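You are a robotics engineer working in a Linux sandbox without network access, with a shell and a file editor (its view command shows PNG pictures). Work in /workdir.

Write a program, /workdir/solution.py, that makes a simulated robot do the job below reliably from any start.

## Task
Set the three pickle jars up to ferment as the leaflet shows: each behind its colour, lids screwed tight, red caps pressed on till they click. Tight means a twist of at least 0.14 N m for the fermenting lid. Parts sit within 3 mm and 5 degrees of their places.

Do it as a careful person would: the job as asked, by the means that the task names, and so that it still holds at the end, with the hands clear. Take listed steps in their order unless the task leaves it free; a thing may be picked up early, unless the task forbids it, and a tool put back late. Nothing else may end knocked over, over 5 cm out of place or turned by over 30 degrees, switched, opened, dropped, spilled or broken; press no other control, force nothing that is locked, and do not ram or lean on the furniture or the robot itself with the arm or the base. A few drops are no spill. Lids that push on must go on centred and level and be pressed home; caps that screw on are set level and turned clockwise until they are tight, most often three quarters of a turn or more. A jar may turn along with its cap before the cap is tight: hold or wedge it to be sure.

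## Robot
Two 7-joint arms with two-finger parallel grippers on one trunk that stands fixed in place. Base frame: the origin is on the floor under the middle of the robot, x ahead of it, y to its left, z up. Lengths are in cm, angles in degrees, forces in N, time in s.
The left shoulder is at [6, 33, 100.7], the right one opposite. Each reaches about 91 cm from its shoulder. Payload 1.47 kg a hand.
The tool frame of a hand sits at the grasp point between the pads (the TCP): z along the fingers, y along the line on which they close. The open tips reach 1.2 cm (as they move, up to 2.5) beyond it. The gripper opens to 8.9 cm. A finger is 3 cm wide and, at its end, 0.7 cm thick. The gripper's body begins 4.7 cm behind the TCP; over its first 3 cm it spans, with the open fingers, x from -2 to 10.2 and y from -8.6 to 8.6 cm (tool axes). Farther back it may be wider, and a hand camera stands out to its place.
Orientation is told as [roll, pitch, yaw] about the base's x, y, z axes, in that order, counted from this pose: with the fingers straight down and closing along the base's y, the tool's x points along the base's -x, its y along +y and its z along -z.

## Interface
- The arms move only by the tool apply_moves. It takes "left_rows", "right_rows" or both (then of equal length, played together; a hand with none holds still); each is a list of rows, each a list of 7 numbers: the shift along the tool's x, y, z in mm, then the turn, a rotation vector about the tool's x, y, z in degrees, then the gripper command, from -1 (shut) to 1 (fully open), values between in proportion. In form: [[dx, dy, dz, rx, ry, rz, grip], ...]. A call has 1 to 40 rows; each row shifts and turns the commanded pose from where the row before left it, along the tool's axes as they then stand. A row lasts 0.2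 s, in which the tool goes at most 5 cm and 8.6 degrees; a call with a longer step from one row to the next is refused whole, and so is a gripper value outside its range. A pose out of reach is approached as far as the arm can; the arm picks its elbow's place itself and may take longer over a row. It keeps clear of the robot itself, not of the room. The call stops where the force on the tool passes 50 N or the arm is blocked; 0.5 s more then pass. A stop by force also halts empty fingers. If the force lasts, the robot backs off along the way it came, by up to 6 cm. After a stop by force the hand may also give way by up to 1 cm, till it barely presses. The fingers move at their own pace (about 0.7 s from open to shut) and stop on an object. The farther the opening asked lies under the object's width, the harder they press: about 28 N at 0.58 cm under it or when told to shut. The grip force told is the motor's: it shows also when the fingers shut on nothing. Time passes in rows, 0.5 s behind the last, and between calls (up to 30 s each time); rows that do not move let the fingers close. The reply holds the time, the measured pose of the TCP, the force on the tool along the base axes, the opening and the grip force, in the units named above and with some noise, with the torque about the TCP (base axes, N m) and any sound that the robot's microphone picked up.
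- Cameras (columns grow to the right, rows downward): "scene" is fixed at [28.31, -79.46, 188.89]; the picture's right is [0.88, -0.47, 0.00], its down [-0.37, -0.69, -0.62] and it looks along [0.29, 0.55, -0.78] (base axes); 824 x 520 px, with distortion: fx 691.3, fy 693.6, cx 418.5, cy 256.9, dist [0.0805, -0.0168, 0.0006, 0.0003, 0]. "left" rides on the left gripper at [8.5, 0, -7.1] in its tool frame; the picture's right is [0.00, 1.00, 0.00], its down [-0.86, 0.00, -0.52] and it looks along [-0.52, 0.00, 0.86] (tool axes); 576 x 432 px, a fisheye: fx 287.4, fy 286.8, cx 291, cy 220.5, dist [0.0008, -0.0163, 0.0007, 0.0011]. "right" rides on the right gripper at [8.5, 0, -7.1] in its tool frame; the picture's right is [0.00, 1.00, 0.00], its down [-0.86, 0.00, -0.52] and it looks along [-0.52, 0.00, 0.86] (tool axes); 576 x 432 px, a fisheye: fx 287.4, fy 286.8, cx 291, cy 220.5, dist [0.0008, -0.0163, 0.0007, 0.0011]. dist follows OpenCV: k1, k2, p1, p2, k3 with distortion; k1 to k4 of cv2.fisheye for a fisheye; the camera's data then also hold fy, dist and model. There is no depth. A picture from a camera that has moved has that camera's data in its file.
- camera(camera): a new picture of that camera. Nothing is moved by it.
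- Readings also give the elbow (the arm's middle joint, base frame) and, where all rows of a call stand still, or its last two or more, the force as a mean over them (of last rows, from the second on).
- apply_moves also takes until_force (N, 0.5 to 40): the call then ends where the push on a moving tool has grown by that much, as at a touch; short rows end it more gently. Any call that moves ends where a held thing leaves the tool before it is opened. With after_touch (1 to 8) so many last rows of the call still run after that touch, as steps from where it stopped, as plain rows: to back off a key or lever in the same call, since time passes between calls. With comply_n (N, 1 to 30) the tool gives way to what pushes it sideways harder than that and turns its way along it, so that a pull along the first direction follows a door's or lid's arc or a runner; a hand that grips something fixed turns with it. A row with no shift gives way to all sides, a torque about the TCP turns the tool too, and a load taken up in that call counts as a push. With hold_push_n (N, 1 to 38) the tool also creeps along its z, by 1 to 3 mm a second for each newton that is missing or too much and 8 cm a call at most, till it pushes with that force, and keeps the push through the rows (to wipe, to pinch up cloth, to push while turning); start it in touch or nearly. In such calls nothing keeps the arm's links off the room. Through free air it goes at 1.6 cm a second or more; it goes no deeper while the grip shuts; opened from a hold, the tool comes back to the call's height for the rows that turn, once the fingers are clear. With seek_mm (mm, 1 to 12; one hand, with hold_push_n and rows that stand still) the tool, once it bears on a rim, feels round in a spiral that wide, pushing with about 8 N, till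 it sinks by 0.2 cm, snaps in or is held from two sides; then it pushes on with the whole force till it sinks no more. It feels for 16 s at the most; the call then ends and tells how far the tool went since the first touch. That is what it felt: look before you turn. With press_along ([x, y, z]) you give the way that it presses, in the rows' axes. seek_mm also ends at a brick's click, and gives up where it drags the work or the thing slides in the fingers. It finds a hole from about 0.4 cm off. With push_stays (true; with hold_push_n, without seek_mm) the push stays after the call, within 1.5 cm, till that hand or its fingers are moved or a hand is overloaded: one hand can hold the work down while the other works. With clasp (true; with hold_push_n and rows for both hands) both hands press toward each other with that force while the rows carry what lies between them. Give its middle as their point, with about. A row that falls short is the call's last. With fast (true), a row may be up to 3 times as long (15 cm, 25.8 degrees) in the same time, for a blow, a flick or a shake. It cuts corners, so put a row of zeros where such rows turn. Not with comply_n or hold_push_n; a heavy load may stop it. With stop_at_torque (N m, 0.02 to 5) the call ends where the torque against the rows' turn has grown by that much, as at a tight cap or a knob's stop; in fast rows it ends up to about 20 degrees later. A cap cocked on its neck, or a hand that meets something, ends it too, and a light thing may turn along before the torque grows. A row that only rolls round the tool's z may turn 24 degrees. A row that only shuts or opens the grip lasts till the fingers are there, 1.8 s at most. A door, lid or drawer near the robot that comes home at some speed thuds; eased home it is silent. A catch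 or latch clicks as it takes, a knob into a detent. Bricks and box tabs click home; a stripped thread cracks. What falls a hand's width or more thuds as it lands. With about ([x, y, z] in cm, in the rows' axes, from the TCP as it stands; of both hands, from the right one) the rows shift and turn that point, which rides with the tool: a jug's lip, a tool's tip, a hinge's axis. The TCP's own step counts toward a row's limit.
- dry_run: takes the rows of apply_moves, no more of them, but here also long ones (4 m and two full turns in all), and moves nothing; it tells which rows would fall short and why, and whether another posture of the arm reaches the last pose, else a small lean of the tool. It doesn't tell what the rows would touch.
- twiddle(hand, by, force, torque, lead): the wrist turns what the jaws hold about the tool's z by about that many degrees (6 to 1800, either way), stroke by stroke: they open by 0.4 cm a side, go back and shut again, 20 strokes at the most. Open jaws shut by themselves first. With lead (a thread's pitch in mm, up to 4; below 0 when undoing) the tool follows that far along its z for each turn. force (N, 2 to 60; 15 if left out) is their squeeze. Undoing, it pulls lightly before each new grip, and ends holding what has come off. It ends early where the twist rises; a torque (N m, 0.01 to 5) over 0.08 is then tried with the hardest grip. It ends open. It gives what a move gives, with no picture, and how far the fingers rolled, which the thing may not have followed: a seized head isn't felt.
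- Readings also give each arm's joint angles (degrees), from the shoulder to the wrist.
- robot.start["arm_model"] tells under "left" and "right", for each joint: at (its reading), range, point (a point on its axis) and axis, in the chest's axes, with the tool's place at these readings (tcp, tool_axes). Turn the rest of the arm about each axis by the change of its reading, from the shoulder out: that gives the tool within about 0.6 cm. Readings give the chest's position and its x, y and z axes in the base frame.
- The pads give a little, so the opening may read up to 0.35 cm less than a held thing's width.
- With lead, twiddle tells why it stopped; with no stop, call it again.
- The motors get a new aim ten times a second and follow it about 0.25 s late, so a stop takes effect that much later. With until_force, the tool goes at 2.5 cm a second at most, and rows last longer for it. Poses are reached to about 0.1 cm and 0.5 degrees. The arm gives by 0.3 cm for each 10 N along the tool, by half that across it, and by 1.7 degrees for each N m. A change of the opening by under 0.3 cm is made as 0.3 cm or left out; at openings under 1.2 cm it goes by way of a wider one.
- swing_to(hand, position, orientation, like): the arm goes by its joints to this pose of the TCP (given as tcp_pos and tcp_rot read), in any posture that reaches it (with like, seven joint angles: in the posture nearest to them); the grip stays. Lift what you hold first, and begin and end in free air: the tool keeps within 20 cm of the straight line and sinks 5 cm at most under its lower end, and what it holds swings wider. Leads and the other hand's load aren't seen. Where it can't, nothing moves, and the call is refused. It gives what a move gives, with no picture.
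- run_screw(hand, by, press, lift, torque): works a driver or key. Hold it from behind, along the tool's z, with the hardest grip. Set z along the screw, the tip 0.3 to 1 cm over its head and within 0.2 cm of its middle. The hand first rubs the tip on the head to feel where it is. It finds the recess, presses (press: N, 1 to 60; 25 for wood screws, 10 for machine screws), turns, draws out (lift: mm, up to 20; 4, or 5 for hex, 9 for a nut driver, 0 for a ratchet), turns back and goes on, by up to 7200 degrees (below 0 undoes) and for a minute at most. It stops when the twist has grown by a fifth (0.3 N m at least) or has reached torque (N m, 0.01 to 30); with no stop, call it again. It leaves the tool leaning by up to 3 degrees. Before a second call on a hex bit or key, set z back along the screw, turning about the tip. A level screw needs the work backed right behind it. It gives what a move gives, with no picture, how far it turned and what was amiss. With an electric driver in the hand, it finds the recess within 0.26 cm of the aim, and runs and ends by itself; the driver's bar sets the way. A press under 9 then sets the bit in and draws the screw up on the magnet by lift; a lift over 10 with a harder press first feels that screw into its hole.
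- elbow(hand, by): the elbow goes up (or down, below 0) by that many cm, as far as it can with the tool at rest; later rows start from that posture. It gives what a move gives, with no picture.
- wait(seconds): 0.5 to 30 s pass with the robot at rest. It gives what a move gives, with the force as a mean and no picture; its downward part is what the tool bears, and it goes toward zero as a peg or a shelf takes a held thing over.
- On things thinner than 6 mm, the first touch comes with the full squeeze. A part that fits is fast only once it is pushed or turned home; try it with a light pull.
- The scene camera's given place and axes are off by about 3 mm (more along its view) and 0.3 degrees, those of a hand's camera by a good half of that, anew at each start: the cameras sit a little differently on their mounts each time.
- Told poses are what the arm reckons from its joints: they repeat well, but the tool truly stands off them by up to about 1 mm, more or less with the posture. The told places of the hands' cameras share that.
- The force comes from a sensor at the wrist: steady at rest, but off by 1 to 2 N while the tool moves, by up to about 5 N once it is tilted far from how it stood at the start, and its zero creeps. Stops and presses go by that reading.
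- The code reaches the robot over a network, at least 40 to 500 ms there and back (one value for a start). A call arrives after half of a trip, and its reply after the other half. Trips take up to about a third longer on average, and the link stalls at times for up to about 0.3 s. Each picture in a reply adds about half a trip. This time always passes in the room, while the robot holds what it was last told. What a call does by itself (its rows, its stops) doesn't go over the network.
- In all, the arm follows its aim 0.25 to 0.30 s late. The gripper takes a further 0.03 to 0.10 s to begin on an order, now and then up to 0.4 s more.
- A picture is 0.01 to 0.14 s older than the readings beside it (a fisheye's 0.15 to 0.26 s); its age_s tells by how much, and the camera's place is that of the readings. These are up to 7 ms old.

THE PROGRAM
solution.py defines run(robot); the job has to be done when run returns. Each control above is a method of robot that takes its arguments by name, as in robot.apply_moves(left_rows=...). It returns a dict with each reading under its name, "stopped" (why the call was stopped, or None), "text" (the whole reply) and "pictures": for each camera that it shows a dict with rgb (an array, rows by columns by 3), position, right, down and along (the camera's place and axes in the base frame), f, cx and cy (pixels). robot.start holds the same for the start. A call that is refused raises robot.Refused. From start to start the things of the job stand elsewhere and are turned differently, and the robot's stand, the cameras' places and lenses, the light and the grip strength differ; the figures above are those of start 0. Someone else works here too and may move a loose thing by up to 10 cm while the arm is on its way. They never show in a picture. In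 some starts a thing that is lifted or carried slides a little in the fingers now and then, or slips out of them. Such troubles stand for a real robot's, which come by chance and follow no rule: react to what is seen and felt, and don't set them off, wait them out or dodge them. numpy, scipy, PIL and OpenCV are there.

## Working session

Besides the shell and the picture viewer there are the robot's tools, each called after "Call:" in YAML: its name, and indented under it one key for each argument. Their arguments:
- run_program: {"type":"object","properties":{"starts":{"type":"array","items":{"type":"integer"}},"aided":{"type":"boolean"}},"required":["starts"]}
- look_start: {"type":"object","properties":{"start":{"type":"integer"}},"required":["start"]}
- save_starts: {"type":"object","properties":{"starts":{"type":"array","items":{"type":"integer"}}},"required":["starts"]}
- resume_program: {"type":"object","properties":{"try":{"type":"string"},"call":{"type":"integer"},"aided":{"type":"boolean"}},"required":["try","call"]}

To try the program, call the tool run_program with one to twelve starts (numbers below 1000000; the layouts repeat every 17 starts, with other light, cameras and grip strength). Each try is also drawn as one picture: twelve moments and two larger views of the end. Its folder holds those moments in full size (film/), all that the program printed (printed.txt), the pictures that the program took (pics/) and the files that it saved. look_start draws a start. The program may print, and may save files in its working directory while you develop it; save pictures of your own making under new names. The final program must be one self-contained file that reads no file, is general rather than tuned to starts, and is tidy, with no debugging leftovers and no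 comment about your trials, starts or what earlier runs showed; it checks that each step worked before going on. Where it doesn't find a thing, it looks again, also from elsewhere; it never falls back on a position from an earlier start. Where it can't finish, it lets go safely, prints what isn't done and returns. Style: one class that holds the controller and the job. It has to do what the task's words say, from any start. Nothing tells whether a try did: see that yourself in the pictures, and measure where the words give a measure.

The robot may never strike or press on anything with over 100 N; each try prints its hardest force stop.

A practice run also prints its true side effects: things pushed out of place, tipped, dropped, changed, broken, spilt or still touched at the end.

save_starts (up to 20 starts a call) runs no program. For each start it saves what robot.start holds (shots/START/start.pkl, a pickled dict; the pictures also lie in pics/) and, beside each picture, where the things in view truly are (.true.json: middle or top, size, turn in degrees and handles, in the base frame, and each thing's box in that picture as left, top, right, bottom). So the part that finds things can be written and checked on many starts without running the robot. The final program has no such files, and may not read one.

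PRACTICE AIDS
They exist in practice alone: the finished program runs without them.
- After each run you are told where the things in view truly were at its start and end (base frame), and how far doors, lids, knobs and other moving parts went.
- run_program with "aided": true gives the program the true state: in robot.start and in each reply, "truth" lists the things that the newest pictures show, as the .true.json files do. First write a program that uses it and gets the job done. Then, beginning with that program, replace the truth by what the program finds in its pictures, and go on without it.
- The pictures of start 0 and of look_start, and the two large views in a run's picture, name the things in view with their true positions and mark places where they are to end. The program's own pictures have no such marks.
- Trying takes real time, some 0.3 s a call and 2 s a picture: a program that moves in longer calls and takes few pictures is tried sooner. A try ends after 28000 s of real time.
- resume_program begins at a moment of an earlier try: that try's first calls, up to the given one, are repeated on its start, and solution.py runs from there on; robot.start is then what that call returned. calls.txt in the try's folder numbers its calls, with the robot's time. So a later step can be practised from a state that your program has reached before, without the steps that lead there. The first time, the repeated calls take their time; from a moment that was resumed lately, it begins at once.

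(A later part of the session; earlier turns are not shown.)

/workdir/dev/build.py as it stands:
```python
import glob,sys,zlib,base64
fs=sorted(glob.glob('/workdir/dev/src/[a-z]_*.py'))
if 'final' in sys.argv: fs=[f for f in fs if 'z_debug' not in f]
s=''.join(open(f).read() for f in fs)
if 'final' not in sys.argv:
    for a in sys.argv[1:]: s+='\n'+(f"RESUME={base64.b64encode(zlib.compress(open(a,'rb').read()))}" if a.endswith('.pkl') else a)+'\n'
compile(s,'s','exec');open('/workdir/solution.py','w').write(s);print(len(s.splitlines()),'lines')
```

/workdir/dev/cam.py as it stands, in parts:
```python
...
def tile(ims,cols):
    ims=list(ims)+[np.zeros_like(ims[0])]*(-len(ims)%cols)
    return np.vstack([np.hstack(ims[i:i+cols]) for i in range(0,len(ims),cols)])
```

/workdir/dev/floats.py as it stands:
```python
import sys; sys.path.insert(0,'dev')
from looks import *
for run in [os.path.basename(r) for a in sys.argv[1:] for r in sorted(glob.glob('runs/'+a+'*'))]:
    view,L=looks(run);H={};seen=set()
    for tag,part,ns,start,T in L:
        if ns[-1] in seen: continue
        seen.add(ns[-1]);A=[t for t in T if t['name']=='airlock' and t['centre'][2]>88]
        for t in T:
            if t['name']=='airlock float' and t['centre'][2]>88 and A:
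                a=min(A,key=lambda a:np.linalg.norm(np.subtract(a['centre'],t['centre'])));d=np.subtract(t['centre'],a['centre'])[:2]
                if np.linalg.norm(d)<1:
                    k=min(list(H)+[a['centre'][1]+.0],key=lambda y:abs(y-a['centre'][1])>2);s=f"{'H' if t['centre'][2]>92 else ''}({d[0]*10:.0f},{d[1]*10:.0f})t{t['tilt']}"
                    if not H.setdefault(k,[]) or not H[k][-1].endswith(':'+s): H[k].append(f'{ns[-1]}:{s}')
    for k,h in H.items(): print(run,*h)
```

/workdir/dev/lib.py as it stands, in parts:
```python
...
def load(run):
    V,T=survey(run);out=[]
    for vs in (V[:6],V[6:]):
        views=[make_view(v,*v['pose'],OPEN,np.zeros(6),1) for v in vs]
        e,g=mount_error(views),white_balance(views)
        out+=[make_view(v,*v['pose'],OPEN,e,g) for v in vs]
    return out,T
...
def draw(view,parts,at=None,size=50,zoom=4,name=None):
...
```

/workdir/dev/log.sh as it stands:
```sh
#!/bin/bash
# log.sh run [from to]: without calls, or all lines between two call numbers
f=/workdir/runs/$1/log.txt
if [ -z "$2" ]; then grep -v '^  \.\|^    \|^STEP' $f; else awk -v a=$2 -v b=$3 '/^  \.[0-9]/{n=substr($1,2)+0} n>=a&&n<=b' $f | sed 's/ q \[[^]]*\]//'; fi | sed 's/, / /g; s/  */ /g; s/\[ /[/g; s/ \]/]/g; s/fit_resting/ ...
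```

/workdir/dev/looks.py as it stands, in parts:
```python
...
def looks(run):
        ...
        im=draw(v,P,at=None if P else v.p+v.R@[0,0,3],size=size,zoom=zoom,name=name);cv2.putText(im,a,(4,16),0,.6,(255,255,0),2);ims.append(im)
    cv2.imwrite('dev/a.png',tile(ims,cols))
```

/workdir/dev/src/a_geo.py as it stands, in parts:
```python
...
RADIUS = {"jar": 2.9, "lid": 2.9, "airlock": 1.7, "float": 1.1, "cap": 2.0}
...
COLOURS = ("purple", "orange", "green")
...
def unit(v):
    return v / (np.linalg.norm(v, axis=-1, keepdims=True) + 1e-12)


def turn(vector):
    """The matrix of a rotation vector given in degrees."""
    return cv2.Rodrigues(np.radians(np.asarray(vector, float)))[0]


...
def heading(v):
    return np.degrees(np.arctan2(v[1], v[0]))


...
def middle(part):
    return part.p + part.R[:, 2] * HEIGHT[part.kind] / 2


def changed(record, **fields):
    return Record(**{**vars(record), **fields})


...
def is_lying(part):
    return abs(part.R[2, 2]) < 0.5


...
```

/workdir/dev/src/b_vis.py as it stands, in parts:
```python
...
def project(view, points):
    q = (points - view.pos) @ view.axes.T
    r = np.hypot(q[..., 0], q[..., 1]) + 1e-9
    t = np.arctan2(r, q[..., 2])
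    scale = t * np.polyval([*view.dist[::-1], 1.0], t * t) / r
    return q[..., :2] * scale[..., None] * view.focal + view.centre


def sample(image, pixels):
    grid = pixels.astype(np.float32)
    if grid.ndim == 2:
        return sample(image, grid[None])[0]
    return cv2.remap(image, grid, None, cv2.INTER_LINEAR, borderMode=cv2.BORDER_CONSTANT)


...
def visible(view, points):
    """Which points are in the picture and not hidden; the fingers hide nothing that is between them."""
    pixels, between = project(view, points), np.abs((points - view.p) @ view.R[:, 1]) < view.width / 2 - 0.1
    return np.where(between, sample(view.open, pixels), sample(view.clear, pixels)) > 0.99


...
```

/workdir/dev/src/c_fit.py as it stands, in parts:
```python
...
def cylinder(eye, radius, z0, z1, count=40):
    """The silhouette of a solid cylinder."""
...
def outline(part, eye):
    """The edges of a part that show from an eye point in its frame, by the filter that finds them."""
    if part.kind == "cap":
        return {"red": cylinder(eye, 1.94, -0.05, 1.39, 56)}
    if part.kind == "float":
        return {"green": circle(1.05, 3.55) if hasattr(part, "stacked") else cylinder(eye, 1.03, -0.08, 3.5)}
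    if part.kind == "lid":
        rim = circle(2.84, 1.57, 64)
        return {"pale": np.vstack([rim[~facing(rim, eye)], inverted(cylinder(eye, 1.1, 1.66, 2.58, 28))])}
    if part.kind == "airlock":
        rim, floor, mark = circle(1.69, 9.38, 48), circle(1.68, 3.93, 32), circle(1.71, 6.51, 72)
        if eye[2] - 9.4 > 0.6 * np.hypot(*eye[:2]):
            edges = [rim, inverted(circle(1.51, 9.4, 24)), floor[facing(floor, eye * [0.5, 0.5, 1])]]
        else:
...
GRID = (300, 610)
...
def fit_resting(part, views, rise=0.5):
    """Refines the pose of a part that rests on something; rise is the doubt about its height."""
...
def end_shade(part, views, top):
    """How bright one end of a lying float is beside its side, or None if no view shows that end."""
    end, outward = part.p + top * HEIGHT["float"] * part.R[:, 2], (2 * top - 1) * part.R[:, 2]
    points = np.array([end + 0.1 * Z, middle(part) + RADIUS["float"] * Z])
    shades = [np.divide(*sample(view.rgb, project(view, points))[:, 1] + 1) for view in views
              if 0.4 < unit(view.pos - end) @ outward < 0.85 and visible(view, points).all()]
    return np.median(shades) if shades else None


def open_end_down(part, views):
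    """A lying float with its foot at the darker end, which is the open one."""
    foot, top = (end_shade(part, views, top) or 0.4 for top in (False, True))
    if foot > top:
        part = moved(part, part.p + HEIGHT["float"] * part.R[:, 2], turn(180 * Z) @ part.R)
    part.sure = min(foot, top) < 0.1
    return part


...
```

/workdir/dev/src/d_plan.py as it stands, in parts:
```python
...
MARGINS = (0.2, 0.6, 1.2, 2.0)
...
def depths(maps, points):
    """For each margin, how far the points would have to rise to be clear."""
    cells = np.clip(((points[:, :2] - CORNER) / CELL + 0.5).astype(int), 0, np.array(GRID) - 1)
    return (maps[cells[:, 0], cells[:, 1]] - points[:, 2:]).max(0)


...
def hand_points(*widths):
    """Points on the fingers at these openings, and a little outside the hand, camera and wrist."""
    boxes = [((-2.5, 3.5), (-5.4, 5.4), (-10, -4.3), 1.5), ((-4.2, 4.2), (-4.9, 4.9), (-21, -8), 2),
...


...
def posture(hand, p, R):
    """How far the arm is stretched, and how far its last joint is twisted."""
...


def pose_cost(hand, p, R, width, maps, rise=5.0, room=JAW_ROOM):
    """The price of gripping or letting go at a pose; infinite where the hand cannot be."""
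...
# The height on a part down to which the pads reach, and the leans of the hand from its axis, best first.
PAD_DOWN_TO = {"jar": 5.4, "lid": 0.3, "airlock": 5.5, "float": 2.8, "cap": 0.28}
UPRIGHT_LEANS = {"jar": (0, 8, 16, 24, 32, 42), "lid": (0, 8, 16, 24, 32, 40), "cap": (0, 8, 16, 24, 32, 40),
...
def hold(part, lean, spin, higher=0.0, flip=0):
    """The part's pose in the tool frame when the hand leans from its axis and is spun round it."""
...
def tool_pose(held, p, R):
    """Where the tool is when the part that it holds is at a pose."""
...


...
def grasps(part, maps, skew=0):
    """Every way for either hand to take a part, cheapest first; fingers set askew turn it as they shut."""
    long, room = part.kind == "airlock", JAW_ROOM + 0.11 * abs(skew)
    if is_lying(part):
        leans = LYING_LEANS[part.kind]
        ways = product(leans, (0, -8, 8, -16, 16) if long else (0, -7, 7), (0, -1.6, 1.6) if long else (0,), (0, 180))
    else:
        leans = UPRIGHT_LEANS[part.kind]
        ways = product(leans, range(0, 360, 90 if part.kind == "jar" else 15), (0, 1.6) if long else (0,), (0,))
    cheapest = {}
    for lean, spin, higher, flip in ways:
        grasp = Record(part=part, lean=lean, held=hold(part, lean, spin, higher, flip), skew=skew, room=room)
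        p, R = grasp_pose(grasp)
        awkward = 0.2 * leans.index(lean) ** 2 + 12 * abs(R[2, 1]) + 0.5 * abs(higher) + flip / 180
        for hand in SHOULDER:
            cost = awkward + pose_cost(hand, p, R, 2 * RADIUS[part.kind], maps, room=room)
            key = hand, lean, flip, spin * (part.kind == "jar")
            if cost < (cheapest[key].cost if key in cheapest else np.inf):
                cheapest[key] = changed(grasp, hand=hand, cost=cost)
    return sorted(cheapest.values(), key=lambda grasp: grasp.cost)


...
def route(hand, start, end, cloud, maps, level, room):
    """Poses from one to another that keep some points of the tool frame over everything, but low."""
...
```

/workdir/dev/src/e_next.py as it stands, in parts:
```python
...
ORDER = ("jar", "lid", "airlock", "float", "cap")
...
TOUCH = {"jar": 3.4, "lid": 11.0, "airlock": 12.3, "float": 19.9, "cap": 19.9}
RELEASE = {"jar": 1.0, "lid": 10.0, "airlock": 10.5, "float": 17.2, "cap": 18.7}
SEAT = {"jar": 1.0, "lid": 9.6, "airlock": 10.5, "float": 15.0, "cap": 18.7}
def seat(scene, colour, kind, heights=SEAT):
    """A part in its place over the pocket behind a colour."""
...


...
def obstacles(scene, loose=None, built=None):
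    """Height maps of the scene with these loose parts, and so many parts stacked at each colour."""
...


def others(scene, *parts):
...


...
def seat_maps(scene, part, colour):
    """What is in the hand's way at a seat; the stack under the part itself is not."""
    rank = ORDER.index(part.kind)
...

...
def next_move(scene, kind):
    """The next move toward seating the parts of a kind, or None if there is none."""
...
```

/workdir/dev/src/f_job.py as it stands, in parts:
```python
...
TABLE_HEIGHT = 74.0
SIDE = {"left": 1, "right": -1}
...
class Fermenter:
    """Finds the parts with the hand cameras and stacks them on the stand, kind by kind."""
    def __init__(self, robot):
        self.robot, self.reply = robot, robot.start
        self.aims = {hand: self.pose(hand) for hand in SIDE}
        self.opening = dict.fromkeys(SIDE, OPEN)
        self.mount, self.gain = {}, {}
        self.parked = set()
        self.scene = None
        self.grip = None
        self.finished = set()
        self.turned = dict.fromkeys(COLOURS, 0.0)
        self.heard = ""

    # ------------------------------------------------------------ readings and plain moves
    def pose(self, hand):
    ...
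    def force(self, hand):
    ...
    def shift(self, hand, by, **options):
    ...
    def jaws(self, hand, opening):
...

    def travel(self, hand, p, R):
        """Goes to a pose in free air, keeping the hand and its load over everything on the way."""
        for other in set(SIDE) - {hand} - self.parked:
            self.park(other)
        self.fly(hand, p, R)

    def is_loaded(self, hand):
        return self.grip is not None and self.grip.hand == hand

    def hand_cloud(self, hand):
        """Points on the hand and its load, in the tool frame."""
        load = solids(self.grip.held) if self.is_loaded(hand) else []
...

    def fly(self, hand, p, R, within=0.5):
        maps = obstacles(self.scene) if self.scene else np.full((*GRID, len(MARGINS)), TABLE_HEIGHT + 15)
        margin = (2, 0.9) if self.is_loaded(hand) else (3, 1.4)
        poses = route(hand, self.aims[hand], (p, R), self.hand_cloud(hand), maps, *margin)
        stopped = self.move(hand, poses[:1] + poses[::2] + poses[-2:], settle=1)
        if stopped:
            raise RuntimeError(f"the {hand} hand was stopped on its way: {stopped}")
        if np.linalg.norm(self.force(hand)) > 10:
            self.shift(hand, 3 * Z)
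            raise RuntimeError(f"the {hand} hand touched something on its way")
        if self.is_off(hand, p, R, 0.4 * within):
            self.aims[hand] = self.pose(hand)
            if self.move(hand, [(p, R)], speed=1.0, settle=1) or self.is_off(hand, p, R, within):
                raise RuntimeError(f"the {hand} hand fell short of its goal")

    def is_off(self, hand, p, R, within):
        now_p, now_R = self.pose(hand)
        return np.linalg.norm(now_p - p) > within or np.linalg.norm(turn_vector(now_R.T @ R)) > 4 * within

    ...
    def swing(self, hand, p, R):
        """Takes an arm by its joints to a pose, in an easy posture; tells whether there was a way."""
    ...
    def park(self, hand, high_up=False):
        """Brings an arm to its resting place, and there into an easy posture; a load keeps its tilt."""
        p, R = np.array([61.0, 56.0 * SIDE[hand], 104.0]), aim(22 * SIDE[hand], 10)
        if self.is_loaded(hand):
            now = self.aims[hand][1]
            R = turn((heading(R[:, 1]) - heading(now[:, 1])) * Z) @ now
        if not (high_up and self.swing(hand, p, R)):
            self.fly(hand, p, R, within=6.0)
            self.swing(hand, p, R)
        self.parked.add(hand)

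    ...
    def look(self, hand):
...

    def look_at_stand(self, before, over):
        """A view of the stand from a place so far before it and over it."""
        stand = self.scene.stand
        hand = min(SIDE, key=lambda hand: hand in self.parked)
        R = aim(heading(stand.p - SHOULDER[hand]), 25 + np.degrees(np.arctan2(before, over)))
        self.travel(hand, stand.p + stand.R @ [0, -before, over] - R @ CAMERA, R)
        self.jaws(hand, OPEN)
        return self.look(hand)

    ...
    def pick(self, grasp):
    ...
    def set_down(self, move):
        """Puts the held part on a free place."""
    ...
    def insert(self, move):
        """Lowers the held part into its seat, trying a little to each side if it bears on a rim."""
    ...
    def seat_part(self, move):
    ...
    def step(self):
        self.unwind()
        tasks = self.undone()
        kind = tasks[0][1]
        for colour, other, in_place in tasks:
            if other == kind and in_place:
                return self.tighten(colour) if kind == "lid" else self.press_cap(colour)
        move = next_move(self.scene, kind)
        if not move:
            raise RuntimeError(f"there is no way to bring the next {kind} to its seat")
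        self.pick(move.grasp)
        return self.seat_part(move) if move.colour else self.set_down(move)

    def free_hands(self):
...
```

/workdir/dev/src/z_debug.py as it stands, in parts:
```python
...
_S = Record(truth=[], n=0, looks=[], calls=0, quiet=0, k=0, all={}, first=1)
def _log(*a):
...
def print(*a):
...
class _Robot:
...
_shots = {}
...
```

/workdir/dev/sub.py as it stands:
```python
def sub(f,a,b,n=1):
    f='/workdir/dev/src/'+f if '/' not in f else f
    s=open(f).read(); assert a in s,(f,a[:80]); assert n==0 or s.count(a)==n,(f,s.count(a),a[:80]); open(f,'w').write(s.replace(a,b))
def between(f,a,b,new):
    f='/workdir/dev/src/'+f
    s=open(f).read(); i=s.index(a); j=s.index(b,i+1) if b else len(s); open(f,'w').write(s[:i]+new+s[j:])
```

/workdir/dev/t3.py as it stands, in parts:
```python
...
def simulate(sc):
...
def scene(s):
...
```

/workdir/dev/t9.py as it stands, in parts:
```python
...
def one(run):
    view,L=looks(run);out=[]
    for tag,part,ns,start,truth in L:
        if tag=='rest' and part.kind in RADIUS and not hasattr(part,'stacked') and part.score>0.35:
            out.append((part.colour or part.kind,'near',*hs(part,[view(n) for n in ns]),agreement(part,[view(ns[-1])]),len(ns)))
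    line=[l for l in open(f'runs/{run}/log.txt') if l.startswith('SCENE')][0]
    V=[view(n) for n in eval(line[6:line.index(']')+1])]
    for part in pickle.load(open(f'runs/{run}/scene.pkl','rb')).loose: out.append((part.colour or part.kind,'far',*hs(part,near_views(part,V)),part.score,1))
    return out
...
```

```bash
cd /workdir && export OMP_NUM_THREADS=1 OPENBLAS_NUM_THREADS=1 && cp -r dev/src /tmp/src_020 && python3 - <<'E'
import sys; sys.path.insert(0,'dev')
from sub import *
sub('d_plan.py','"float": 2.8,','"float": 2.1,')
sub('e_next.py','"float": 17.2,','"float": 18.1,')
sub('d_plan.py','''            cost = awkward + pose_cost(hand, p, R, 2 * RADIUS[part.kind], maps, room=room)
''','''            cost = awkward + pose_cost(hand, p, R, 2 * RADIUS[part.kind], maps, room=room)
            cost += 1.5 * getattr(part, "mishaps", []).count((hand, lean)) ** 2
''')
between('f_job.py','    def travel(','    def is_loaded','''    def travel(self, hand, p, R):
        """Brings a hand to a pose in free air, with the other one out of the way."""
        for other in set(SIDE) - {hand} - self.parked:
            self.park(other)
        self.fly(hand, p, R)
        if self.is_off(hand, p, R, 0.2):
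            self.aims[hand] = self.pose(hand)
            if self.move(hand, [(p, R)], speed=1.0, settle=1) or self.is_off(hand, p, R, 0.5):
                raise RuntimeError(f"the {hand} hand fell short of its goal")

''')
between('f_job.py','    def fly(','    def is_off','''    def fly(self, hand, p, R):
        """Goes toward a pose, keeping the hand and its load over everything on the way."""
        maps = obstacles(self.scene) if self.scene else np.full((*GRID, len(MARGINS)), TABLE_HEIGHT + 15)
        margin = (2, 0.9) if self.is_loaded(hand) else (3, 1.4)
        poses = route(hand, self.aims[hand], (p, R), self.hand_cloud(hand), maps, *margin)
        stopped = self.move(hand, poses[:1] + poses[::2] + poses[-2:], settle=1)
        if stopped:
            raise RuntimeError(f"the {hand} hand was stopped on its way: {stopped}")
        if np.linalg.norm(self.force(hand)) > 10:
            self.shift(hand, 3 * Z)
            raise RuntimeError(f"the {hand} hand touched something on its way")

''')
sub('f_job.py','''            self.fly(hand, p, R, within=6.0)
            self.swing(hand, p, R)
''','''            self.fly(hand, p, R)
            if self.is_off(hand, p, R, 6.0):
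                self.shift(hand, (p[2] + 4 - self.pose(hand)[0][2]) * Z)
            if not self.swing(hand, p, R) and self.is_off(hand, p, R, 6.0):
                raise RuntimeError(f"the {hand} arm does not get to its resting place")
''')
sub('f_job.py','''        self.turned = dict.fromkeys(COLOURS, 0.0)
''','''        self.turned = dict.fromkeys(COLOURS, 0.0)
        self.mishaps = {kind: [] for kind in ORDER}
''')
sub('f_job.py','''        move = next_move(self.scene, kind)
        if not move:
            raise RuntimeError(f"there is no way to bring the next {kind} to its seat")
        self.pick(move.grasp)
        return self.seat_part(move) if move.colour else self.set_down(move)
''','''        for part in self.scene.loose:
            part.mishaps = self.mishaps[part.kind]
        move = next_move(self.scene, kind)
        if not move:
            raise RuntimeError(f"there is no way to bring the next {kind} to its seat")
        try:
            self.pick(move.grasp)
            return self.seat_part(move) if move.colour else self.set_down(move)
        except RuntimeError:
            move.grasp.part.mishaps.append((move.grasp.hand, move.grasp.lean))
            raise
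''')
E
cat > /tmp/t.py <<'E'
import sys; sys.path.insert(0,'dev')
from t3 import *
for n in ('429','514','589','664'):
    sc=pickle.load(open(f'runs/020_start128/scene{n}.pkl','rb'))
    print(n,[(f.kind,np.round(f.p,1),round(heading(f.R[:,0]))) for f in sc.fixed]);print(simulate(sc))
E
python3 /tmp/t.py; python3 dev/floats.py 01 020 | awk '{print $NF}' | sed 's/.*://' | sort | uniq -c | sort -rn | tr '\n' ' '
```

```text
429 [('leaflet', array([ 93. , -17.9,  74.6]), -91), ('mat', array([68.6, 36.1, 74. ]), 95), ('mat', array([ 68.1, -23.2,  74. ]), 89), ('rack', array([ 76.6, -23.4,  75.1]), -92)]
 <float[ 82. -28.]L>[56. -4.]L r116:5/7> Fo:r82:1 Cg:r16:1 Co:l16:1 Cp:l24:2 3s
514 [('leaflet', array([ 93. , -17.9,  74.5]), -91), ('mat', array([68.6, 36.1, 74.1]), 95), ('mat', array([ 68.1, -23.2,  74.1]), 88), ('rack', array([ 76.6, -23.4,  75.1]), -92)]
 STUCK float [array([ 82., -28.])] 1s
589 [('leaflet', array([ 93. , -17.9,  74.5]), -91), ('mat', array([68.6, 36.1, 74.1]), 95), ('mat', array([ 68.1, -23.2,  74.1]), 88), ('rack', array([ 76.6, -23.4,  75.1]), -91)]
 STUCK float [array([ 82., -28.])] 1s
664 [('leaflet', array([ 93. , -17.9,  74.6]), -91), ('mat', array([68.5, 36.1, 74. ]), 95), ('mat', array([ 68.1, -23.2,  74. ]), 88), ('rack', array([ 76.6, -23.4,  75.1]), -92)]
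 <float[ 82. -28.]L>[56. -4.]L r116:5/7> Fo:r82:1 Cg:r16:1 Co:l16:1 Cp:l24:2 3sTraceback (most recent call last):
  File "/workdir/dev/floats.py", line 4, in <module>
    view,L=looks(run);H={};seen=set()
           ~~~~~^^^^^
  File "/workdir/dev/looks.py", line 5, in looks
    shots,L=pickle.load(open(f'runs/{run}/looks.pkl','rb'))
                        ~~~~^^^^^^^^^^^^^^^^^^^^^^^^^^^^^^
FileNotFoundError: [Errno 2] No such file or directory: 'runs/012_start13/looks.pkl'
```

```bash
cd /workdir && export OMP_NUM_THREADS=1 OPENBLAS_NUM_THREADS=1 && cat > /tmp/t.py <<'E'
import sys; sys.path.insert(0,'dev')
from t3 import *
for n in ('429','514'):
    sc=pickle.load(open(f'runs/020_start128/scene{n}.pkl','rb'))
    part=[p for p in sc.loose if p.kind=='float'][0];maps=obstacles(sc,others(sc,part));print(part.p,part.R[:,2],sc.table,part.sure)
    for lean in (44,54,64,74,90,106,116,126,136):
        o=''
        for flip in (0,180):
            h=hold(part,lean,0,0,flip);p,R=tool_pose(h,part.p,part.R)
            o+=f" | {p} {np.array(posture('right',p,R))} {depths(maps,p+hand_points(2.2,3.1)@R.T)}"
        print(lean,o)
E
python3 /tmp/t.py
```

```text
[ 80.18 -27.87  75.05] [1.   0.03 0.  ] 74.02751827635895 True
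44  | [ 84.94 -27.73  76.89] [91.56  4.94] [16.2  16.96 18.1  18.91] | [ 84.94 -27.73  76.89] [  91.56 -175.06] [10.35 10.37 10.4  10.43]
54  | [ 84.81 -27.73  77.01] [87.3   3.34] [11.98 12.74 13.88 15.4 ] | [ 84.81 -27.73  77.01] [  87.3  -176.66] [4.02 4.78 5.57 6.78]
64  | [ 84.61 -27.74  77.04] [82.75  2.65] [ 7.41  8.17  9.31 10.83] | [ 84.61 -27.74  77.04] [  82.75 -177.35] [-0.23 -0.23 -0.23 -0.23]
74  | [ 84.34 -27.75  77.  ] [77.99  2.3 ] [4.49 5.25 6.39 7.91] | [ 84.34 -27.75  77.  ] [  77.99 -177.7 ] [-0.23 -0.23 -0.23 -0.23]
90  | [ 83.78 -27.76  76.75] [70.31  2.07] [-0.22 -0.22 -0.12  1.4 ] | [ 83.78 -27.76  76.75] [  70.31 -177.93] [-0.22 -0.22 -0.22 -0.22]
106  | [ 84.01 -27.76  76.99] [64.07  2.06] [-0.23 -0.23 -0.23 -0.23] | [ 84.01 -27.76  76.99] [  64.07 -177.94] [-0.23 -0.23 -0.23 -0.23]
116  | [ 84.09 -27.75  77.04] [60.77  2.14] [-0.23 -0.23 -0.23 -0.23] | [ 84.09 -27.75  77.04] [  60.77 -177.86] [-0.23 -0.23 -0.23 -0.23]
126  | [ 84.11 -27.75  77.01] [58.18  2.3 ] [-0.23 -0.23 -0.23 -0.23] | [ 84.11 -27.75  77.01] [  58.18 -177.7 ] [-0.17 -0.17 -0.17  0.79]
136  | [ 84.09 -27.75  76.89] [56.53  2.53] [-0.23 -0.23 -0.23 -0.23] | [ 84.09 -27.75  76.89] [  56.53 -177.47] [2.12 2.12 2.12 2.84]
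[ 83.7  -27.77  74.98] [-1.   -0.02 -0.  ] 74.07501315468674 False
44  | [ 78.94 -27.89  76.81] [  51.54 -176.71] [2.25 2.33 2.94 2.94] | [ 78.94 -27.89  76.81] [51.54  3.29] [1.71 2.33 2.94 2.94]
54  | [ 79.07 -27.89  76.92] [  53.21 -177.03] [2.17 2.17 2.94 2.94] | [ 79.07 -27.89  76.92] [53.21  2.97] [2.17 2.17 2.94 2.94]
64  | [ 79.27 -27.88  76.96] [  55.98 -177.26] [2.03 2.83 2.94 2.94] | [ 79.27 -27.88  76.96] [55.98  2.74] [2.03 2.83 2.94 2.94]
74  | [ 79.54 -27.87  76.91] [  59.61 -177.39] [2.77 2.94 2.94 2.94] | [ 79.54 -27.87  76.91] [59.61  2.61] [2.77 2.94 2.94 2.94]
90  | [ 80.1  -27.86  76.66] [  66.63 -177.42] [2.7  2.95 2.95 2.95] | [ 80.1  -27.86  76.66] [66.63  2.58] [2.7  2.95 2.95 2.95]
106  | [ 79.86 -27.87  76.91] [  73.52 -177.12] [2.26 2.49 2.71 2.94] | [ 79.86 -27.87  76.91] [73.52  2.88] [2.26 2.49 2.71 2.94]
116  | [ 79.79 -27.87  76.96] [  77.92 -176.68] [2.22 2.58 2.58 2.94] | [ 79.79 -27.87  76.96] [77.92  3.32] [2.22 2.58 2.58 2.94]
126  | [ 79.76 -27.87  76.92] [  82.25 -175.8 ] [2.46 2.46 2.94 2.94] | [ 79.76 -27.87  76.92] [82.25  4.2 ] [2.46 3.08 4.22 5.74]
136  | [ 79.79 -27.87  76.81] [  86.41 -173.81] [4.61 5.24 6.03 6.64] | [ 79.79 -27.87  76.81] [86.41  6.19] [6.17 6.93 8.06 9.58]
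```

```bash
cd /workdir && export OMP_NUM_THREADS=1 OPENBLAS_NUM_THREADS=1 && cat dev/looks.py && cat > dev/t10.py <<'E'
# shades of the ends of lying floats in every survey
import sys,re; sys.path.insert(0,'dev')
from looks import *
ims=[]
for run in [os.path.basename(r) for a in sys.argv[1:] for r in sorted(glob.glob('runs/'+a+'*'))]:
    if not os.path.exists(f'runs/{run}/looks.pkl'): continue
    view,L=looks(run)
    for k,m in enumerate(re.finditer(r'SCENE (\[.*?\])',open(f'runs/{run}/log.txt').read())):
        ns=eval(m[1]);f=f'runs/{run}/scene{ns[-1] if k else ""}.pkl'
        if not os.path.exists(f): continue
        sc=pickle.load(open(f,'rb'))
        for part in sc.loose:
            if part.kind=='float' and is_lying(part):
                views=[view(n) for n in ns];print(run,ns[-1],middle(part),part.R[:,2],part.sure)
                for top in (0,1):
                    end,out=part.p+top*3.6*part.R[:,2],(2*top-1)*part.R[:,2];pts=np.array([end+.1*Z,middle(part)+1.1*Z]);o=''
                    for v in views:
                        c=unit(v.pos-end)@out
                        if c>.25 and visible(v,pts).all():
                            o+=f" c{c:.2f}/d{np.linalg.norm(v.pos-end):.0f}:{np.divide(*sample(v.rgb,project(v,pts))[:,1]+1):.2f}"
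                            if len(ims)<24: ims.append(draw(v,[],end,20,4))
                    print('   ',top,o.replace('0.','.'))
cv2.imwrite('dev/a.png',tile(ims,8))
E
python3 dev/t10.py 020 016 015 014 013 2>&1 | cut -c1-260
```

```text
# looks.py size zoom cols run n1 n2 ... : overlays of the fits made on pictures n
import sys; sys.path.insert(0,'dev')
from lib import *
def looks(run):
    shots,L=pickle.load(open(f'runs/{run}/looks.pkl','rb'))
    files=sorted([f for f in glob.glob(f'runs/{run}/pics/*.png') if '/000_' not in f],key=lambda f:int(os.path.basename(f).split('_')[0]))
    calls=[int(l.split()[0]) for l in open(f'runs/{run}/calls.txt') if l.split()[-1]=='camera']
    def view(n):
        pic,*a=shots[n];f=files[pic['k']-max(s[0]['k'] for s in shots.values())-1] if 'k' in pic else files[calls.index(n)]
        assert pic['hand'] in f
        pic=dict(pic,rgb=cv2.imread(f)[...,::-1]);v=make_view(pic,*a);v.n=n;return v
    return view,L
if __name__=='__main__':
    ims=[];size,zoom,cols=int(sys.argv[1]),float(sys.argv[2]),int(sys.argv[3]);name=None
    for a in sys.argv[4:]:
        if '_' in a: view,L=looks(a);continue
        if not a.isdigit(): name=None if a=='rgb' else a;continue
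        n=int(a);v=view(n)
        best={}
        for l in L:
            if l[2][-1]==n and (l[0] not in best or l[1].score>best[l[0]].score): best[l[0]]=l[1]
        P=list(best.values())
        im=draw(v,P,at=None if P else v.p+v.R@[0,0,3],size=size,zoom=zoom,name=name);cv2.putText(im,a,(4,16),0,.6,(255,255,0),2);ims.append(im)
    cv2.imwrite('dev/a.png',tile(ims,cols))
020_start119 29 [ 68.15 -42.29  74.98] [ 0.06 -1.   -0.  ] True
    0  c.72/d49:.08 c.76/d49:.03 c.51/d38:.02
    1 
020_start120 31 [ 73.   -27.1   75.13] [-0.18 -0.98 -0.  ] True
    0  c.59/d38:.13 c.45/d40:.03 c.80/d51:.11 c.69/d52:.05
    1  c.28/d34:.26 c.38/d36:.22
020_start120 153 [ 73.   -27.1   75.12] [-0.17 -0.98 -0.  ] True
    0  c.72/d58:.09 c.59/d38:.16 c.45/d40:.05 c.80/d51:.09 c.69/d52:.06
    1  c.28/d34:.27 c.38/d36:.23
020_start120 426 [ 73.02 -27.07  75.14] [-0.18 -0.98 -0.  ] True
    0  c.72/d58:.09 c.54/d41:.12 c.42/d43:.05 c.76/d53:.12 c.66/d55:.08 c.54/d42:.15 c.49/d41:.06 c.36/d47:.03 c.76/d54:.12 c.72/d53:.06 c.60/d58:.07
    1  c.35/d39:.26 c.32/d37:.28 c.35/d43:.23
020_start128 30 [ 81.98 -27.81  75.08] [ 1.    0.04 -0.  ] True
    0  c.47/d45:.01 c.58/d40:.01
    1 
020_start128 429 [ 81.98 -27.82  75.05] [1.   0.03 0.  ] True
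    0  c.45/d48:.01 c.53/d42:.01 c.53/d43:.02 c.36/d59:.02
    1 
020_start128 514 [ 81.9  -27.82  74.97] [-1.   -0.02 -0.  ] False
    0 
    1  c.45/d48:.01 c.53/d42:.01 c.52/d43:.02 c.36/d59:.21 c.26/d44:.11 c.32/d37:.02 c.32/d39:.01 c.64/d48:.58 c.64/d46:.55 c.57/d52:.58 c.47/d62:.61
020_start128 589 [ 81.91 -27.82  75.04] [-1.   -0.03 -0.  ] False
    0 
    1  c.45/d48:.01 c.52/d42:.03 c.52/d43:.03 c.36/d59:.12 c.26/d44:.13 c.32/d37:.01 c.32/d39:.03 c.64/d48:.48 c.64/d46:.52 c.57/d52:.50 c.47/d62:.57
020_start128 664 [ 81.9  -27.82  75.06] [ 1.    0.02 -0.  ] False
    0  c.46/d48:.02 c.53/d42:.01 c.52/d43:.01 c.37/d59:.10 c.27/d44:.11 c.33/d37:.03 c.33/d39:.03 c.64/d48:.31 c.65/d47:.48 c.58/d52:.51 c.48/d62:.52
    1 
016_start102 28 [ 68.32 -42.28  75.09] [ 0.06 -1.    0.  ] True
    0  c.45/d39:.23 c.72/d50:.12 c.75/d49:.02 c.51/d38:.05
    1 
015_start1 29 [ 73.03 -27.07  75.18] [-0.17 -0.98  0.  ] True
    0  c.59/d38:.21 c.45/d40:.05 c.79/d51:.10 c.69/d52:.02
    1  c.27/d34:.46 c.38/d36:.29
015_start9 30 [ 81.96 -28.01  75.22] [ 1.    0.03 -0.  ] True
    0  c.48/d45:.04 c.56/d40:.03
    1 
015_start9 396 [ 81.96 -28.    75.12] [ 1.    0.02 -0.  ] True
    0  c.45/d48:.03 c.53/d42:.01 c.52/d43:.06 c.36/d59:.04
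    1 
014_start0 28 [ 68.2  -42.19  75.03] [ 0.06 -1.   -0.  ] True
    0  c.45/d39:.12 c.72/d49:.03 c.76/d49:.02 c.51/d37:.01
    1 
014_start1 29 [ 73.01 -27.12  75.16] [-0.18 -0.98 -0.  ] True
    0  c.59/d38:.21 c.45/d40:.04 c.80/d51:.09 c.69/d52:.03
    1  c.27/d34:.45 c.38/d36:.25
014_start1 314 [ 73.03 -27.11  75.15] [-0.17 -0.99  0.  ] False
    0  c.54/d41:.18 c.42/d43:.04 c.76/d53:.15 c.66/d55:.06
    1  c.25/d38:.54 c.34/d39:.22
014_start1 355 [ 73.03 -27.11  75.2 ] [-0.17 -0.99 -0.  ] True
    0  c.54/d41:.18 c.42/d43:.04 c.76/d53:.15 c.67/d55:.06 c.54/d42:.29 c.49/d41:.10 c.37/d47:.04 c.76/d54:.08 c.72/d53:.05 c.61/d57:.02
    1  c.34/d39:.23 c.32/d37:.35 c.35/d43:.25
014_start1 428 [ 73.03 -27.11  75.11] [-0.17 -0.98 -0.  ] False
    0  c.53/d41:.19 c.42/d43:.05 c.76/d53:.14 c.66/d55:.06
    1  c.25/d38:.48 c.34/d39:.20
014_start1 468 [ 73.05 -27.14  75.19] [-0.18 -0.98 -0.  ] True
    0  c.54/d41:.19 c.42/d43:.05 c.76/d53:.13 c.66/d55:.06 c.55/d42:.31 c.49/d41:.10 c.36/d47:.06 c.76/d54:.14 c.72/d53:.04 c.61/d57:.03
    1  c.25/d38:.47 c.34/d39:.19 c.32/d37:.34 c.34/d43:.23
014_start1 498 [ 73.03 -27.1   75.16] [-0.18 -0.98  0.  ] True
    0  c.53/d41:.20 c.42/d43:.05 c.76/d53:.12 c.66/d55:.04
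    1  c.35/d39:.25
014_start9 30 [ 81.99 -28.    75.16] [ 1.    0.03 -0.  ] True
    0  c.48/d45:.02 c.56/d40:.02
    1 
```

View /workdir/dev/a.png

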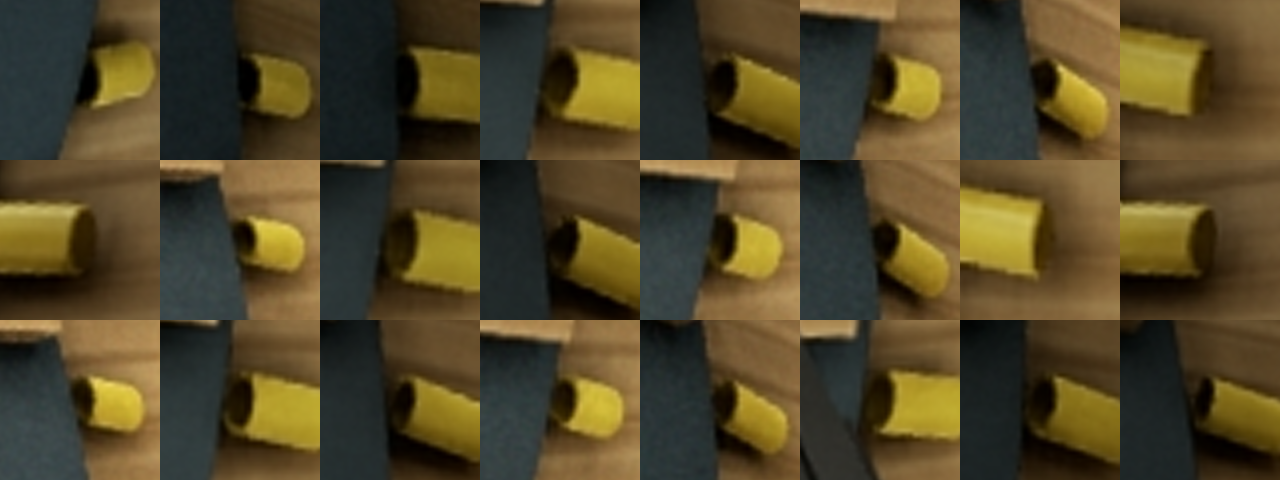

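```bash
cd /workdir && export OMP_NUM_THREADS=1 OPENBLAS_NUM_THREADS=1 && python3 - <<'E'
import sys; sys.path.insert(0,'dev')
from sub import *
sub('c_fit.py','return np.median(shades) if shades else None','return np.percentile(shades, 25) if shades else None')
sub('c_fit.py','or 0.4 for top','or 0.16 for top')
sub('/workdir/dev/floats.py',"    view,L=looks(run);H","    if not os.path.exists(f'runs/{run}/looks.pkl'): continue\n    view,L=looks(run);H")
E
python3 dev/floats.py 01 020 > /tmp/fl.txt; awk '{print $NF}' /tmp/fl.txt | sed 's/.*://' | sort | uniq -c | sort -rn | tr -s ' ' | tr '\n' ' '; echo; grep '[(,]-\?3' /tmp/fl.txt | cut -c1-200; cat dev/watch.sh
```

```text
 23 (0,0)t0  16 (0,1)t0  13 (-1,0)t0  11 (0,-1)t0  10 (1,0)t0  8 (-1,-1)t0  5 (1,-1)t0  3 (2,-1)t0  3 (0,2)t0  3 (-2,1)t0  2 (1,1)t0  2 (1,-2)t0  2 (-2,0)t0  1 (3,2)t2  1 (2,3)t2  1 (2,2)t0  1 (2,-2)t0  1 (1,3)t3  1 (1,-3)t3  1 (0,3)t0  1 (0,-3)t3  1 (-3,1)t2  1 (-3,0)t3  1 (-3,0)t2  1 (-3,0)t0  1 (-2,2)t4  1 (-2,2)t0  1 (-2,-2)t2  1 (-2,-2)t0  1 (-2,-1)t3  1 (-2,-1)t0  1 (-1,2)t0  1 (-1,1)t0  1 (-1,-2)t0 
013_start12 382:H(1,1)t1 391:(-2,0)t0 511:(-3,0)t0
013_start4 399:H(1,2)t1 406:(2,3)t2
014_start2 384:H(1,3)t6 393:(-3,1)t3 484:(-3,0)t3
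014_start5 412:H(-1,0)t0 421:(-2,1)t1 449:(-3,1)t2
014_start8 388:H(0,1)t0 396:(0,3)t3 454:(-1,1)t0 479:(0,1)t0
016_start110 366:H(0,1)t1 375:(1,-3)t0 515:(2,-3)t0 543:(1,-3)t3
016_start117 377:H(-1,0)t0 386:(0,3)t0 439:(-1,2)t0
016_start118 351:H(-1,0)t0 358:(0,0)t0 421:(3,2)t2
017_start118 3:(0,0)t0 39:(1,3)t3
020_start115 336:H(1,0)t0 345:(0,3)t0
020_start119 411:H(1,-1)t1 418:(-1,-1)t0 440:(-3,-1)t3 468:(-2,-1)t3
020_start121 387:H(0,0)t0 392:(0,-3)t3
020_start129 361:H(-1,0)t0 370:(-3,0)t0 450:(-3,0)t2
grep -E "WATCH|^  \.|PRESS" runs/$1/log.txt | sed -E 's/ q \[.*\] / /; s/ +/ /g; s/,//g; s/\b0\./\./g' | awk '/WATCH/{if($0==last)next; last=$0} {print}' | awk -v n=$2 '/PRESS/{c++} c==n' | head -${3:-24} | cut -c1-200
```

```bash
cd /workdir && grep '020_start1\(29\|21\)' /tmp/fl.txt; W=140 dev/log.sh 020_start129 | tail -12; tail -12 runs/020_start129/log.txt | cut -c1-150; ls runs/020_start129/state4*; tail -3 runs/020_start129/calls.txt
```

```text
020_start121 387:H(0,0)t0 392:(0,-3)t3
020_start121 405:H(1,0)t0 414:(0,1)t0 514:(-1,0)t0
020_start121 428:H(0,0)t0 437:(1,0)t0 463:(1,-1)t0
020_start129 322:H(-1,0)t0 327:(0,0)t0
020_start129 341:H(-1,0)t0 350:(0,0)t0 424:(0,1)t0
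020_start129 361:H(-1,0)t0 370:(-3,0)t0 450:(-3,0)t2
 fh #434 cap [66.67 .33 97.08] sc .83 tilt .1 ERR [.07 .03 .08] tyaw 122.0 slid [. . .] .0
 fw #434 airlock [69.69 2. 89.14] sc .58 ERR [-.01 -. -.06] tyaw 104.0 moved [-. -.01 .01]
 fh #436 cap [69.71 2.08 95.55] sc .83 tilt .1 ERR [.01 -.02 .05] tyaw 122.0 slid [. . .] .0
 fw #436 airlock [69.69 1.99 89.16] sc .59 ERR [-.01 -.01 -.04] tyaw 104.0 moved [-.01 -.02 .02]
 lower .64 foot [69.76 1.98 92.87]
PRESS ('right' 26)
 fw #450 cap [69.63 1.97 93.38] sc .77 ERR [-.07 -.03 -.12] tyaw 123.0 moved [-.07 -.04 .]
 fw #453 cap [69.7 10.28 93.38] sc .81 ERR [-. .08 -.12] tyaw -62.0 moved [-.03 .07 -.]
 fw #453 cap [69.71 2.01 93.38] sc .84 ERR [.01 .01 -.12] tyaw 123.0 moved [.01 -. -.]
 fw #453 cap [69.64 -6.25 93.38] sc .78 ERR [-.06 -.05 -.12] tyaw -108.0 moved [-.03 -.07 -.]
PRINT All three jars are set up.
END cpu 56.278774226
  .448 t964 ap r1 [69.5   1.9  95.68] [-0.1, 24.1, -150.3] F [0.4, 0.6, -2.0] T [-0.03, -0.02, -0.01] w 4.91 q [12, 37, 23, 79, -18, 44, 9]  
  .449 t966 ap r4 [69.47  1.89 98.33] [-0.1, 24.1, -150.3] F [0.5, 0.3, -2.0] T [0.03, 0.01, 0.01] w 4.91 q [12, 36, 23, 76, -17, 47, 8]  
 fw #450 cap [69.63  1.97 93.38] sc 0.77 tilt 0.0 ERR [-0.07 -0.03 -0.12] ttilt 0 tyaw 123.0 moved [-0.07 -0.04  0.  ]
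  .451 t969 ap r10 [ 64.38  -0.24 103.92] [0.0, 24.9, -150.4] F [0.4, 0.6, -2.3] T [-0.02, -0.05, -0.02] w 4.91 q [8, 21, 26, 89, -13, 48, 7]  
  .452 t970 ap r1 [ 64.38  -0.24 103.92] [0.0, 24.9, -150.4] F [0.4, 0.5, -2.1] T [0.0, -0.03, 0.0] w 8.88 q [8, 21, 26, 89, -13, 48, 7]  
 fw #453 cap [69.7  10.28 93.38] sc 0.81 tilt 0.0 ERR [-0.    0.08 -0.12] ttilt 0 tyaw -62.0 moved [-0.03  0.07 -0.  ]
 fw #453 cap [69.71  2.01 93.38] sc 0.84 tilt 0.0 ERR [ 0.01  0.01 -0.12] ttilt 0 tyaw 123.0 moved [ 0.01 -0.   -0.  ]
 fw #453 cap [69.64 -6.25 93.38] sc 0.78 tilt 0.0 ERR [-0.06 -0.05 -0.12] ttilt 0 tyaw -108.0 moved [-0.03 -0.07 -0.  ]
  .454 t977 ap r29 [ 61.14 -55.96 104.08] [-0.2, 10.1, 158.2] F [0.0, 0.0, -0.8] T [-0.01, 0.01, -0.01] w 8.88 q [-24, 15, 1, 88, 0, 66, -1]  
  .455 t978 sw r0 [ 61.01 -56.06 103.99] [-0.2, 10.1, 158.1] F [-0.1, -0.1, -0.8] T [0.02, 0.0, 0.0] w 8.88 q [-24, 15, 1, 89, 0, 66, -1]  
PRINT All three jars are set up.
END cpu 56.278774226
runs/020_start129/state424.pkl
runs/020_start129/state48.pkl
453 970.7 s camera
454 977.3 s apply_moves
455 978.3 s swing_to
```

```bash
cd /workdir && export OMP_NUM_THREADS=1 OPENBLAS_NUM_THREADS=1 && python3 - <<'E'
import sys; sys.path.insert(0,'dev')
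from sub import *
sub('f_job.py','''    def look_at_stand(self, before, over):
        """A view of the stand from a place so far before it and over it."""''','''    def look_at_stand(self, before, over, aside=0):
        """A view of the stand from a place so far before it, over it and to its side."""''')
sub('f_job.py','[0, -before, over]','[aside, -before, over]')
sub('c_fit.py','''    if part.kind == "float":
''','''    if part.kind == "float" and hasattr(part, "capped"):
        edges = cylinder(eye, 1.03, 0.0, 3.6, 60)
        return {"green": edges[edges[:, 0, 2] < 3.4 - 1.7 * (eye[2] - 3.6) / np.hypot(*eye[:2])]}
    if part.kind == "float":
''')
E
cat > dev/exp.py <<'E'
def truth_off(f, colour):
    c = seat(f.scene, colour, 'float').p
    T = {t['name']: t for t in _S.truth if np.linalg.norm((t['centre'] - c)[:2]) < 2}
    try: return f"T{10*np.subtract(T['airlock float']['centre'], T['airlock']['centre'])[:2]} t{T['airlock float']['tilt']} air {T['airlock']['centre']} t{T['airlock']['tilt']}"
    except KeyError: return str(list(T))
def measure(f):
    views = [f.look_at_stand(13, 29, a) for a in (10, -10)]; out = {}
    for colour in COLOURS:
        cap = fit_resting(seat(f.scene, colour, 'cap'), views, rise=0.2)
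        fl = changed(seat(f.scene, colour, 'float'), capped=True, p=cap.p - 3.7 * Z)
        fl = fit_resting(fl, views, rise=0.1)
        _log('MEAS', colour, np.round(10 * (fl.p - cap.p), 1), f'{cap.score:.2f} {fl.score:.2f}', truth_off(f, colour)); out[colour] = cap, fl
    return out
def nudge(f, colour, cap, d, by):
    maps = seat_maps(f.scene, cap, colour)
    ways = [(hand, *tool_pose(hold(cap, lean, 0), cap.p, turn((heading(d) + s) * Z)), lean) for hand, lean, s in product(SIDE, (0, 12, 24, 36), (-30, 0, 30, 150, 180, 210))]
    hand, p, R, lean = min(ways, key=lambda w: pose_cost(*w[:3], 4.0, maps) + w[3] / 20 + 3 * abs(w[2][:, 1] @ d) + 3 * (w[0] in f.parked))
    _log('NUDGE', colour, d, by, hand, lean, R[:, 1])
    f.travel(hand, p + 3 * Z, R); f.jaws(hand, 4.9)
    f.move(hand, [(p, R)], speed=0.5, settle=1, until_force=6)
    f.jaws(hand, 3.6)
    f.shift(hand, by * d, speed=0.1, settle=2)
    f.look(hand); _log('MEAS held', truth_off(f, colour), f.force(hand))
    f.jaws(hand, 4.9); f.shift(hand, 3 * Z, speed=1.0)
def run(robot):
    try:
        import zlib, base64
        f = Fermenter(_Robot(robot)); aims = f.aims
        vars(f).update(pickle.loads(zlib.decompress(base64.b64decode(RESUME))))
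        f.aims = aims; f.parked = {'left'}; f.scene.built = dict.fromkeys(COLOURS, 5); f.scene.loose = []
        m = measure(f)
        colour = max(m, key=lambda c: np.linalg.norm((m[c][1].p - m[c][0].p)[:2]))
        for d, by in ((None, 0.15), (None, 0.3), (X, 0.3), (X, 0.5), (-X, 0.3), (-X, 0.5), (Y, 0.3), (Y, 0.5), (-Y, 0.3), (-Y, 0.5)):
            cap, fl = m[colour]
            nudge(f, colour, cap, unit((fl.p - cap.p) * [1, 1, 0]) if d is None else d, by)
            m = measure(f)
    except Exception: print("CRASH", traceback.format_exc())
    _shots[-1] = ({'k': _S.k},)
    pickle.dump((_shots, _S.looks), open('looks.pkl', 'wb'))
E
python3 dev/build.py runs/020_start129/state424.pkl "$(cat dev/exp.py)"
```

```text
1724 lines
```

Call:
resume_program:
  try: "020_start129"
  call: 453
  aided: true

```text
start 129: the program ran to its end; ended at 1010 s after 22 calls; force stops 0; side effects: none; picture: runs/021_start129/film.png
truly, at the start (base frame, cm): jar stand middle [68.5, 2.0, 75.7], turned -90.0 degrees; red cabbage jar middle [75.0, 22.0, 80.0], turned 130.0 degrees; airlock middle [82.5, -2.6, 78.7], turned 92.0 degrees; airlock float middle [51.1, 4.7, 75.8], turned 39.0 degrees; carrot jar middle [75.2, 40.5, 80.0], turned -87.0 degrees; airlock middle [80.4, -8.7, 78.7], turned 54.0 degrees; airlock float middle [67.1, -26.5, 76.8], turned -93.0 degrees; gherkin jar middle [75.7, 31.3, 80.0], turned -87.0 degrees; airlock middle [81.3, -25.8, 78.7], turned 75.0 degrees; airlock float middle [59.0, -13.3, 76.8], turned 20.0 degrees; fermenting lid middle [61.1, 41.0, 76.3], turned 34.0 degrees; dust cap middle [59.9, -18.6, 75.7], turned -93.0 degrees; fermenting lid middle [63.7, 30.7, 76.3], turned -87.0 degrees; dust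 cap middle [59.6, -26.1, 75.7], turned -93.0 degrees; fermenting lid middle [62.4, 21.2, 76.3], turned 46.0 degrees; dust cap middle [60.4, -44.0, 74.7], turned 33.0 degrees
truly, at the end (base frame, cm): jar stand middle [68.5, 2.0, 75.7], turned -90.0 degrees; red cabbage jar middle [69.7, 10.2, 80.0], turned -93.0 degrees; airlock middle [69.7, 10.2, 89.2], turned 33.0 degrees; airlock float middle [69.7, 10.3, 90.8], turned 60.0 degrees; carrot jar middle [69.7, 2.0, 80.0], turned -93.0 degrees; airlock middle [69.7, -6.2, 89.2], turned 9.0 degrees; airlock float middle [69.7, -6.2, 90.8], turned -63.0 degrees; gherkin jar middle [69.7, -6.2, 80.0], turned -93.0 degrees; airlock middle [69.7, 2.0, 89.2], turned 105.0 degrees; airlock float middle [69.4, 2.0, 90.8], turned 37.0 degrees; fermenting lid middle [69.7, 2.0, 85.0], turned -43.0 degrees; dust cap middle [69.7, 10.2, 93.5], turned -62.0 degrees; fermenting lid middle [69.7, -6.2, 85.0], turned -135.0 degrees; dust cap middle [69.7, -6.2, 93.5], turned -108.0 degrees; fermenting lid middle [69.7, 10.2, 85.0], turned 14.0 degrees; dust cap middle [69.7, 2.0, 93.5], turned 123.0 degrees
e RuntimeError(f"the {hand} hand fell short of its goal")
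RuntimeError: the right hand fell short of its goal
```

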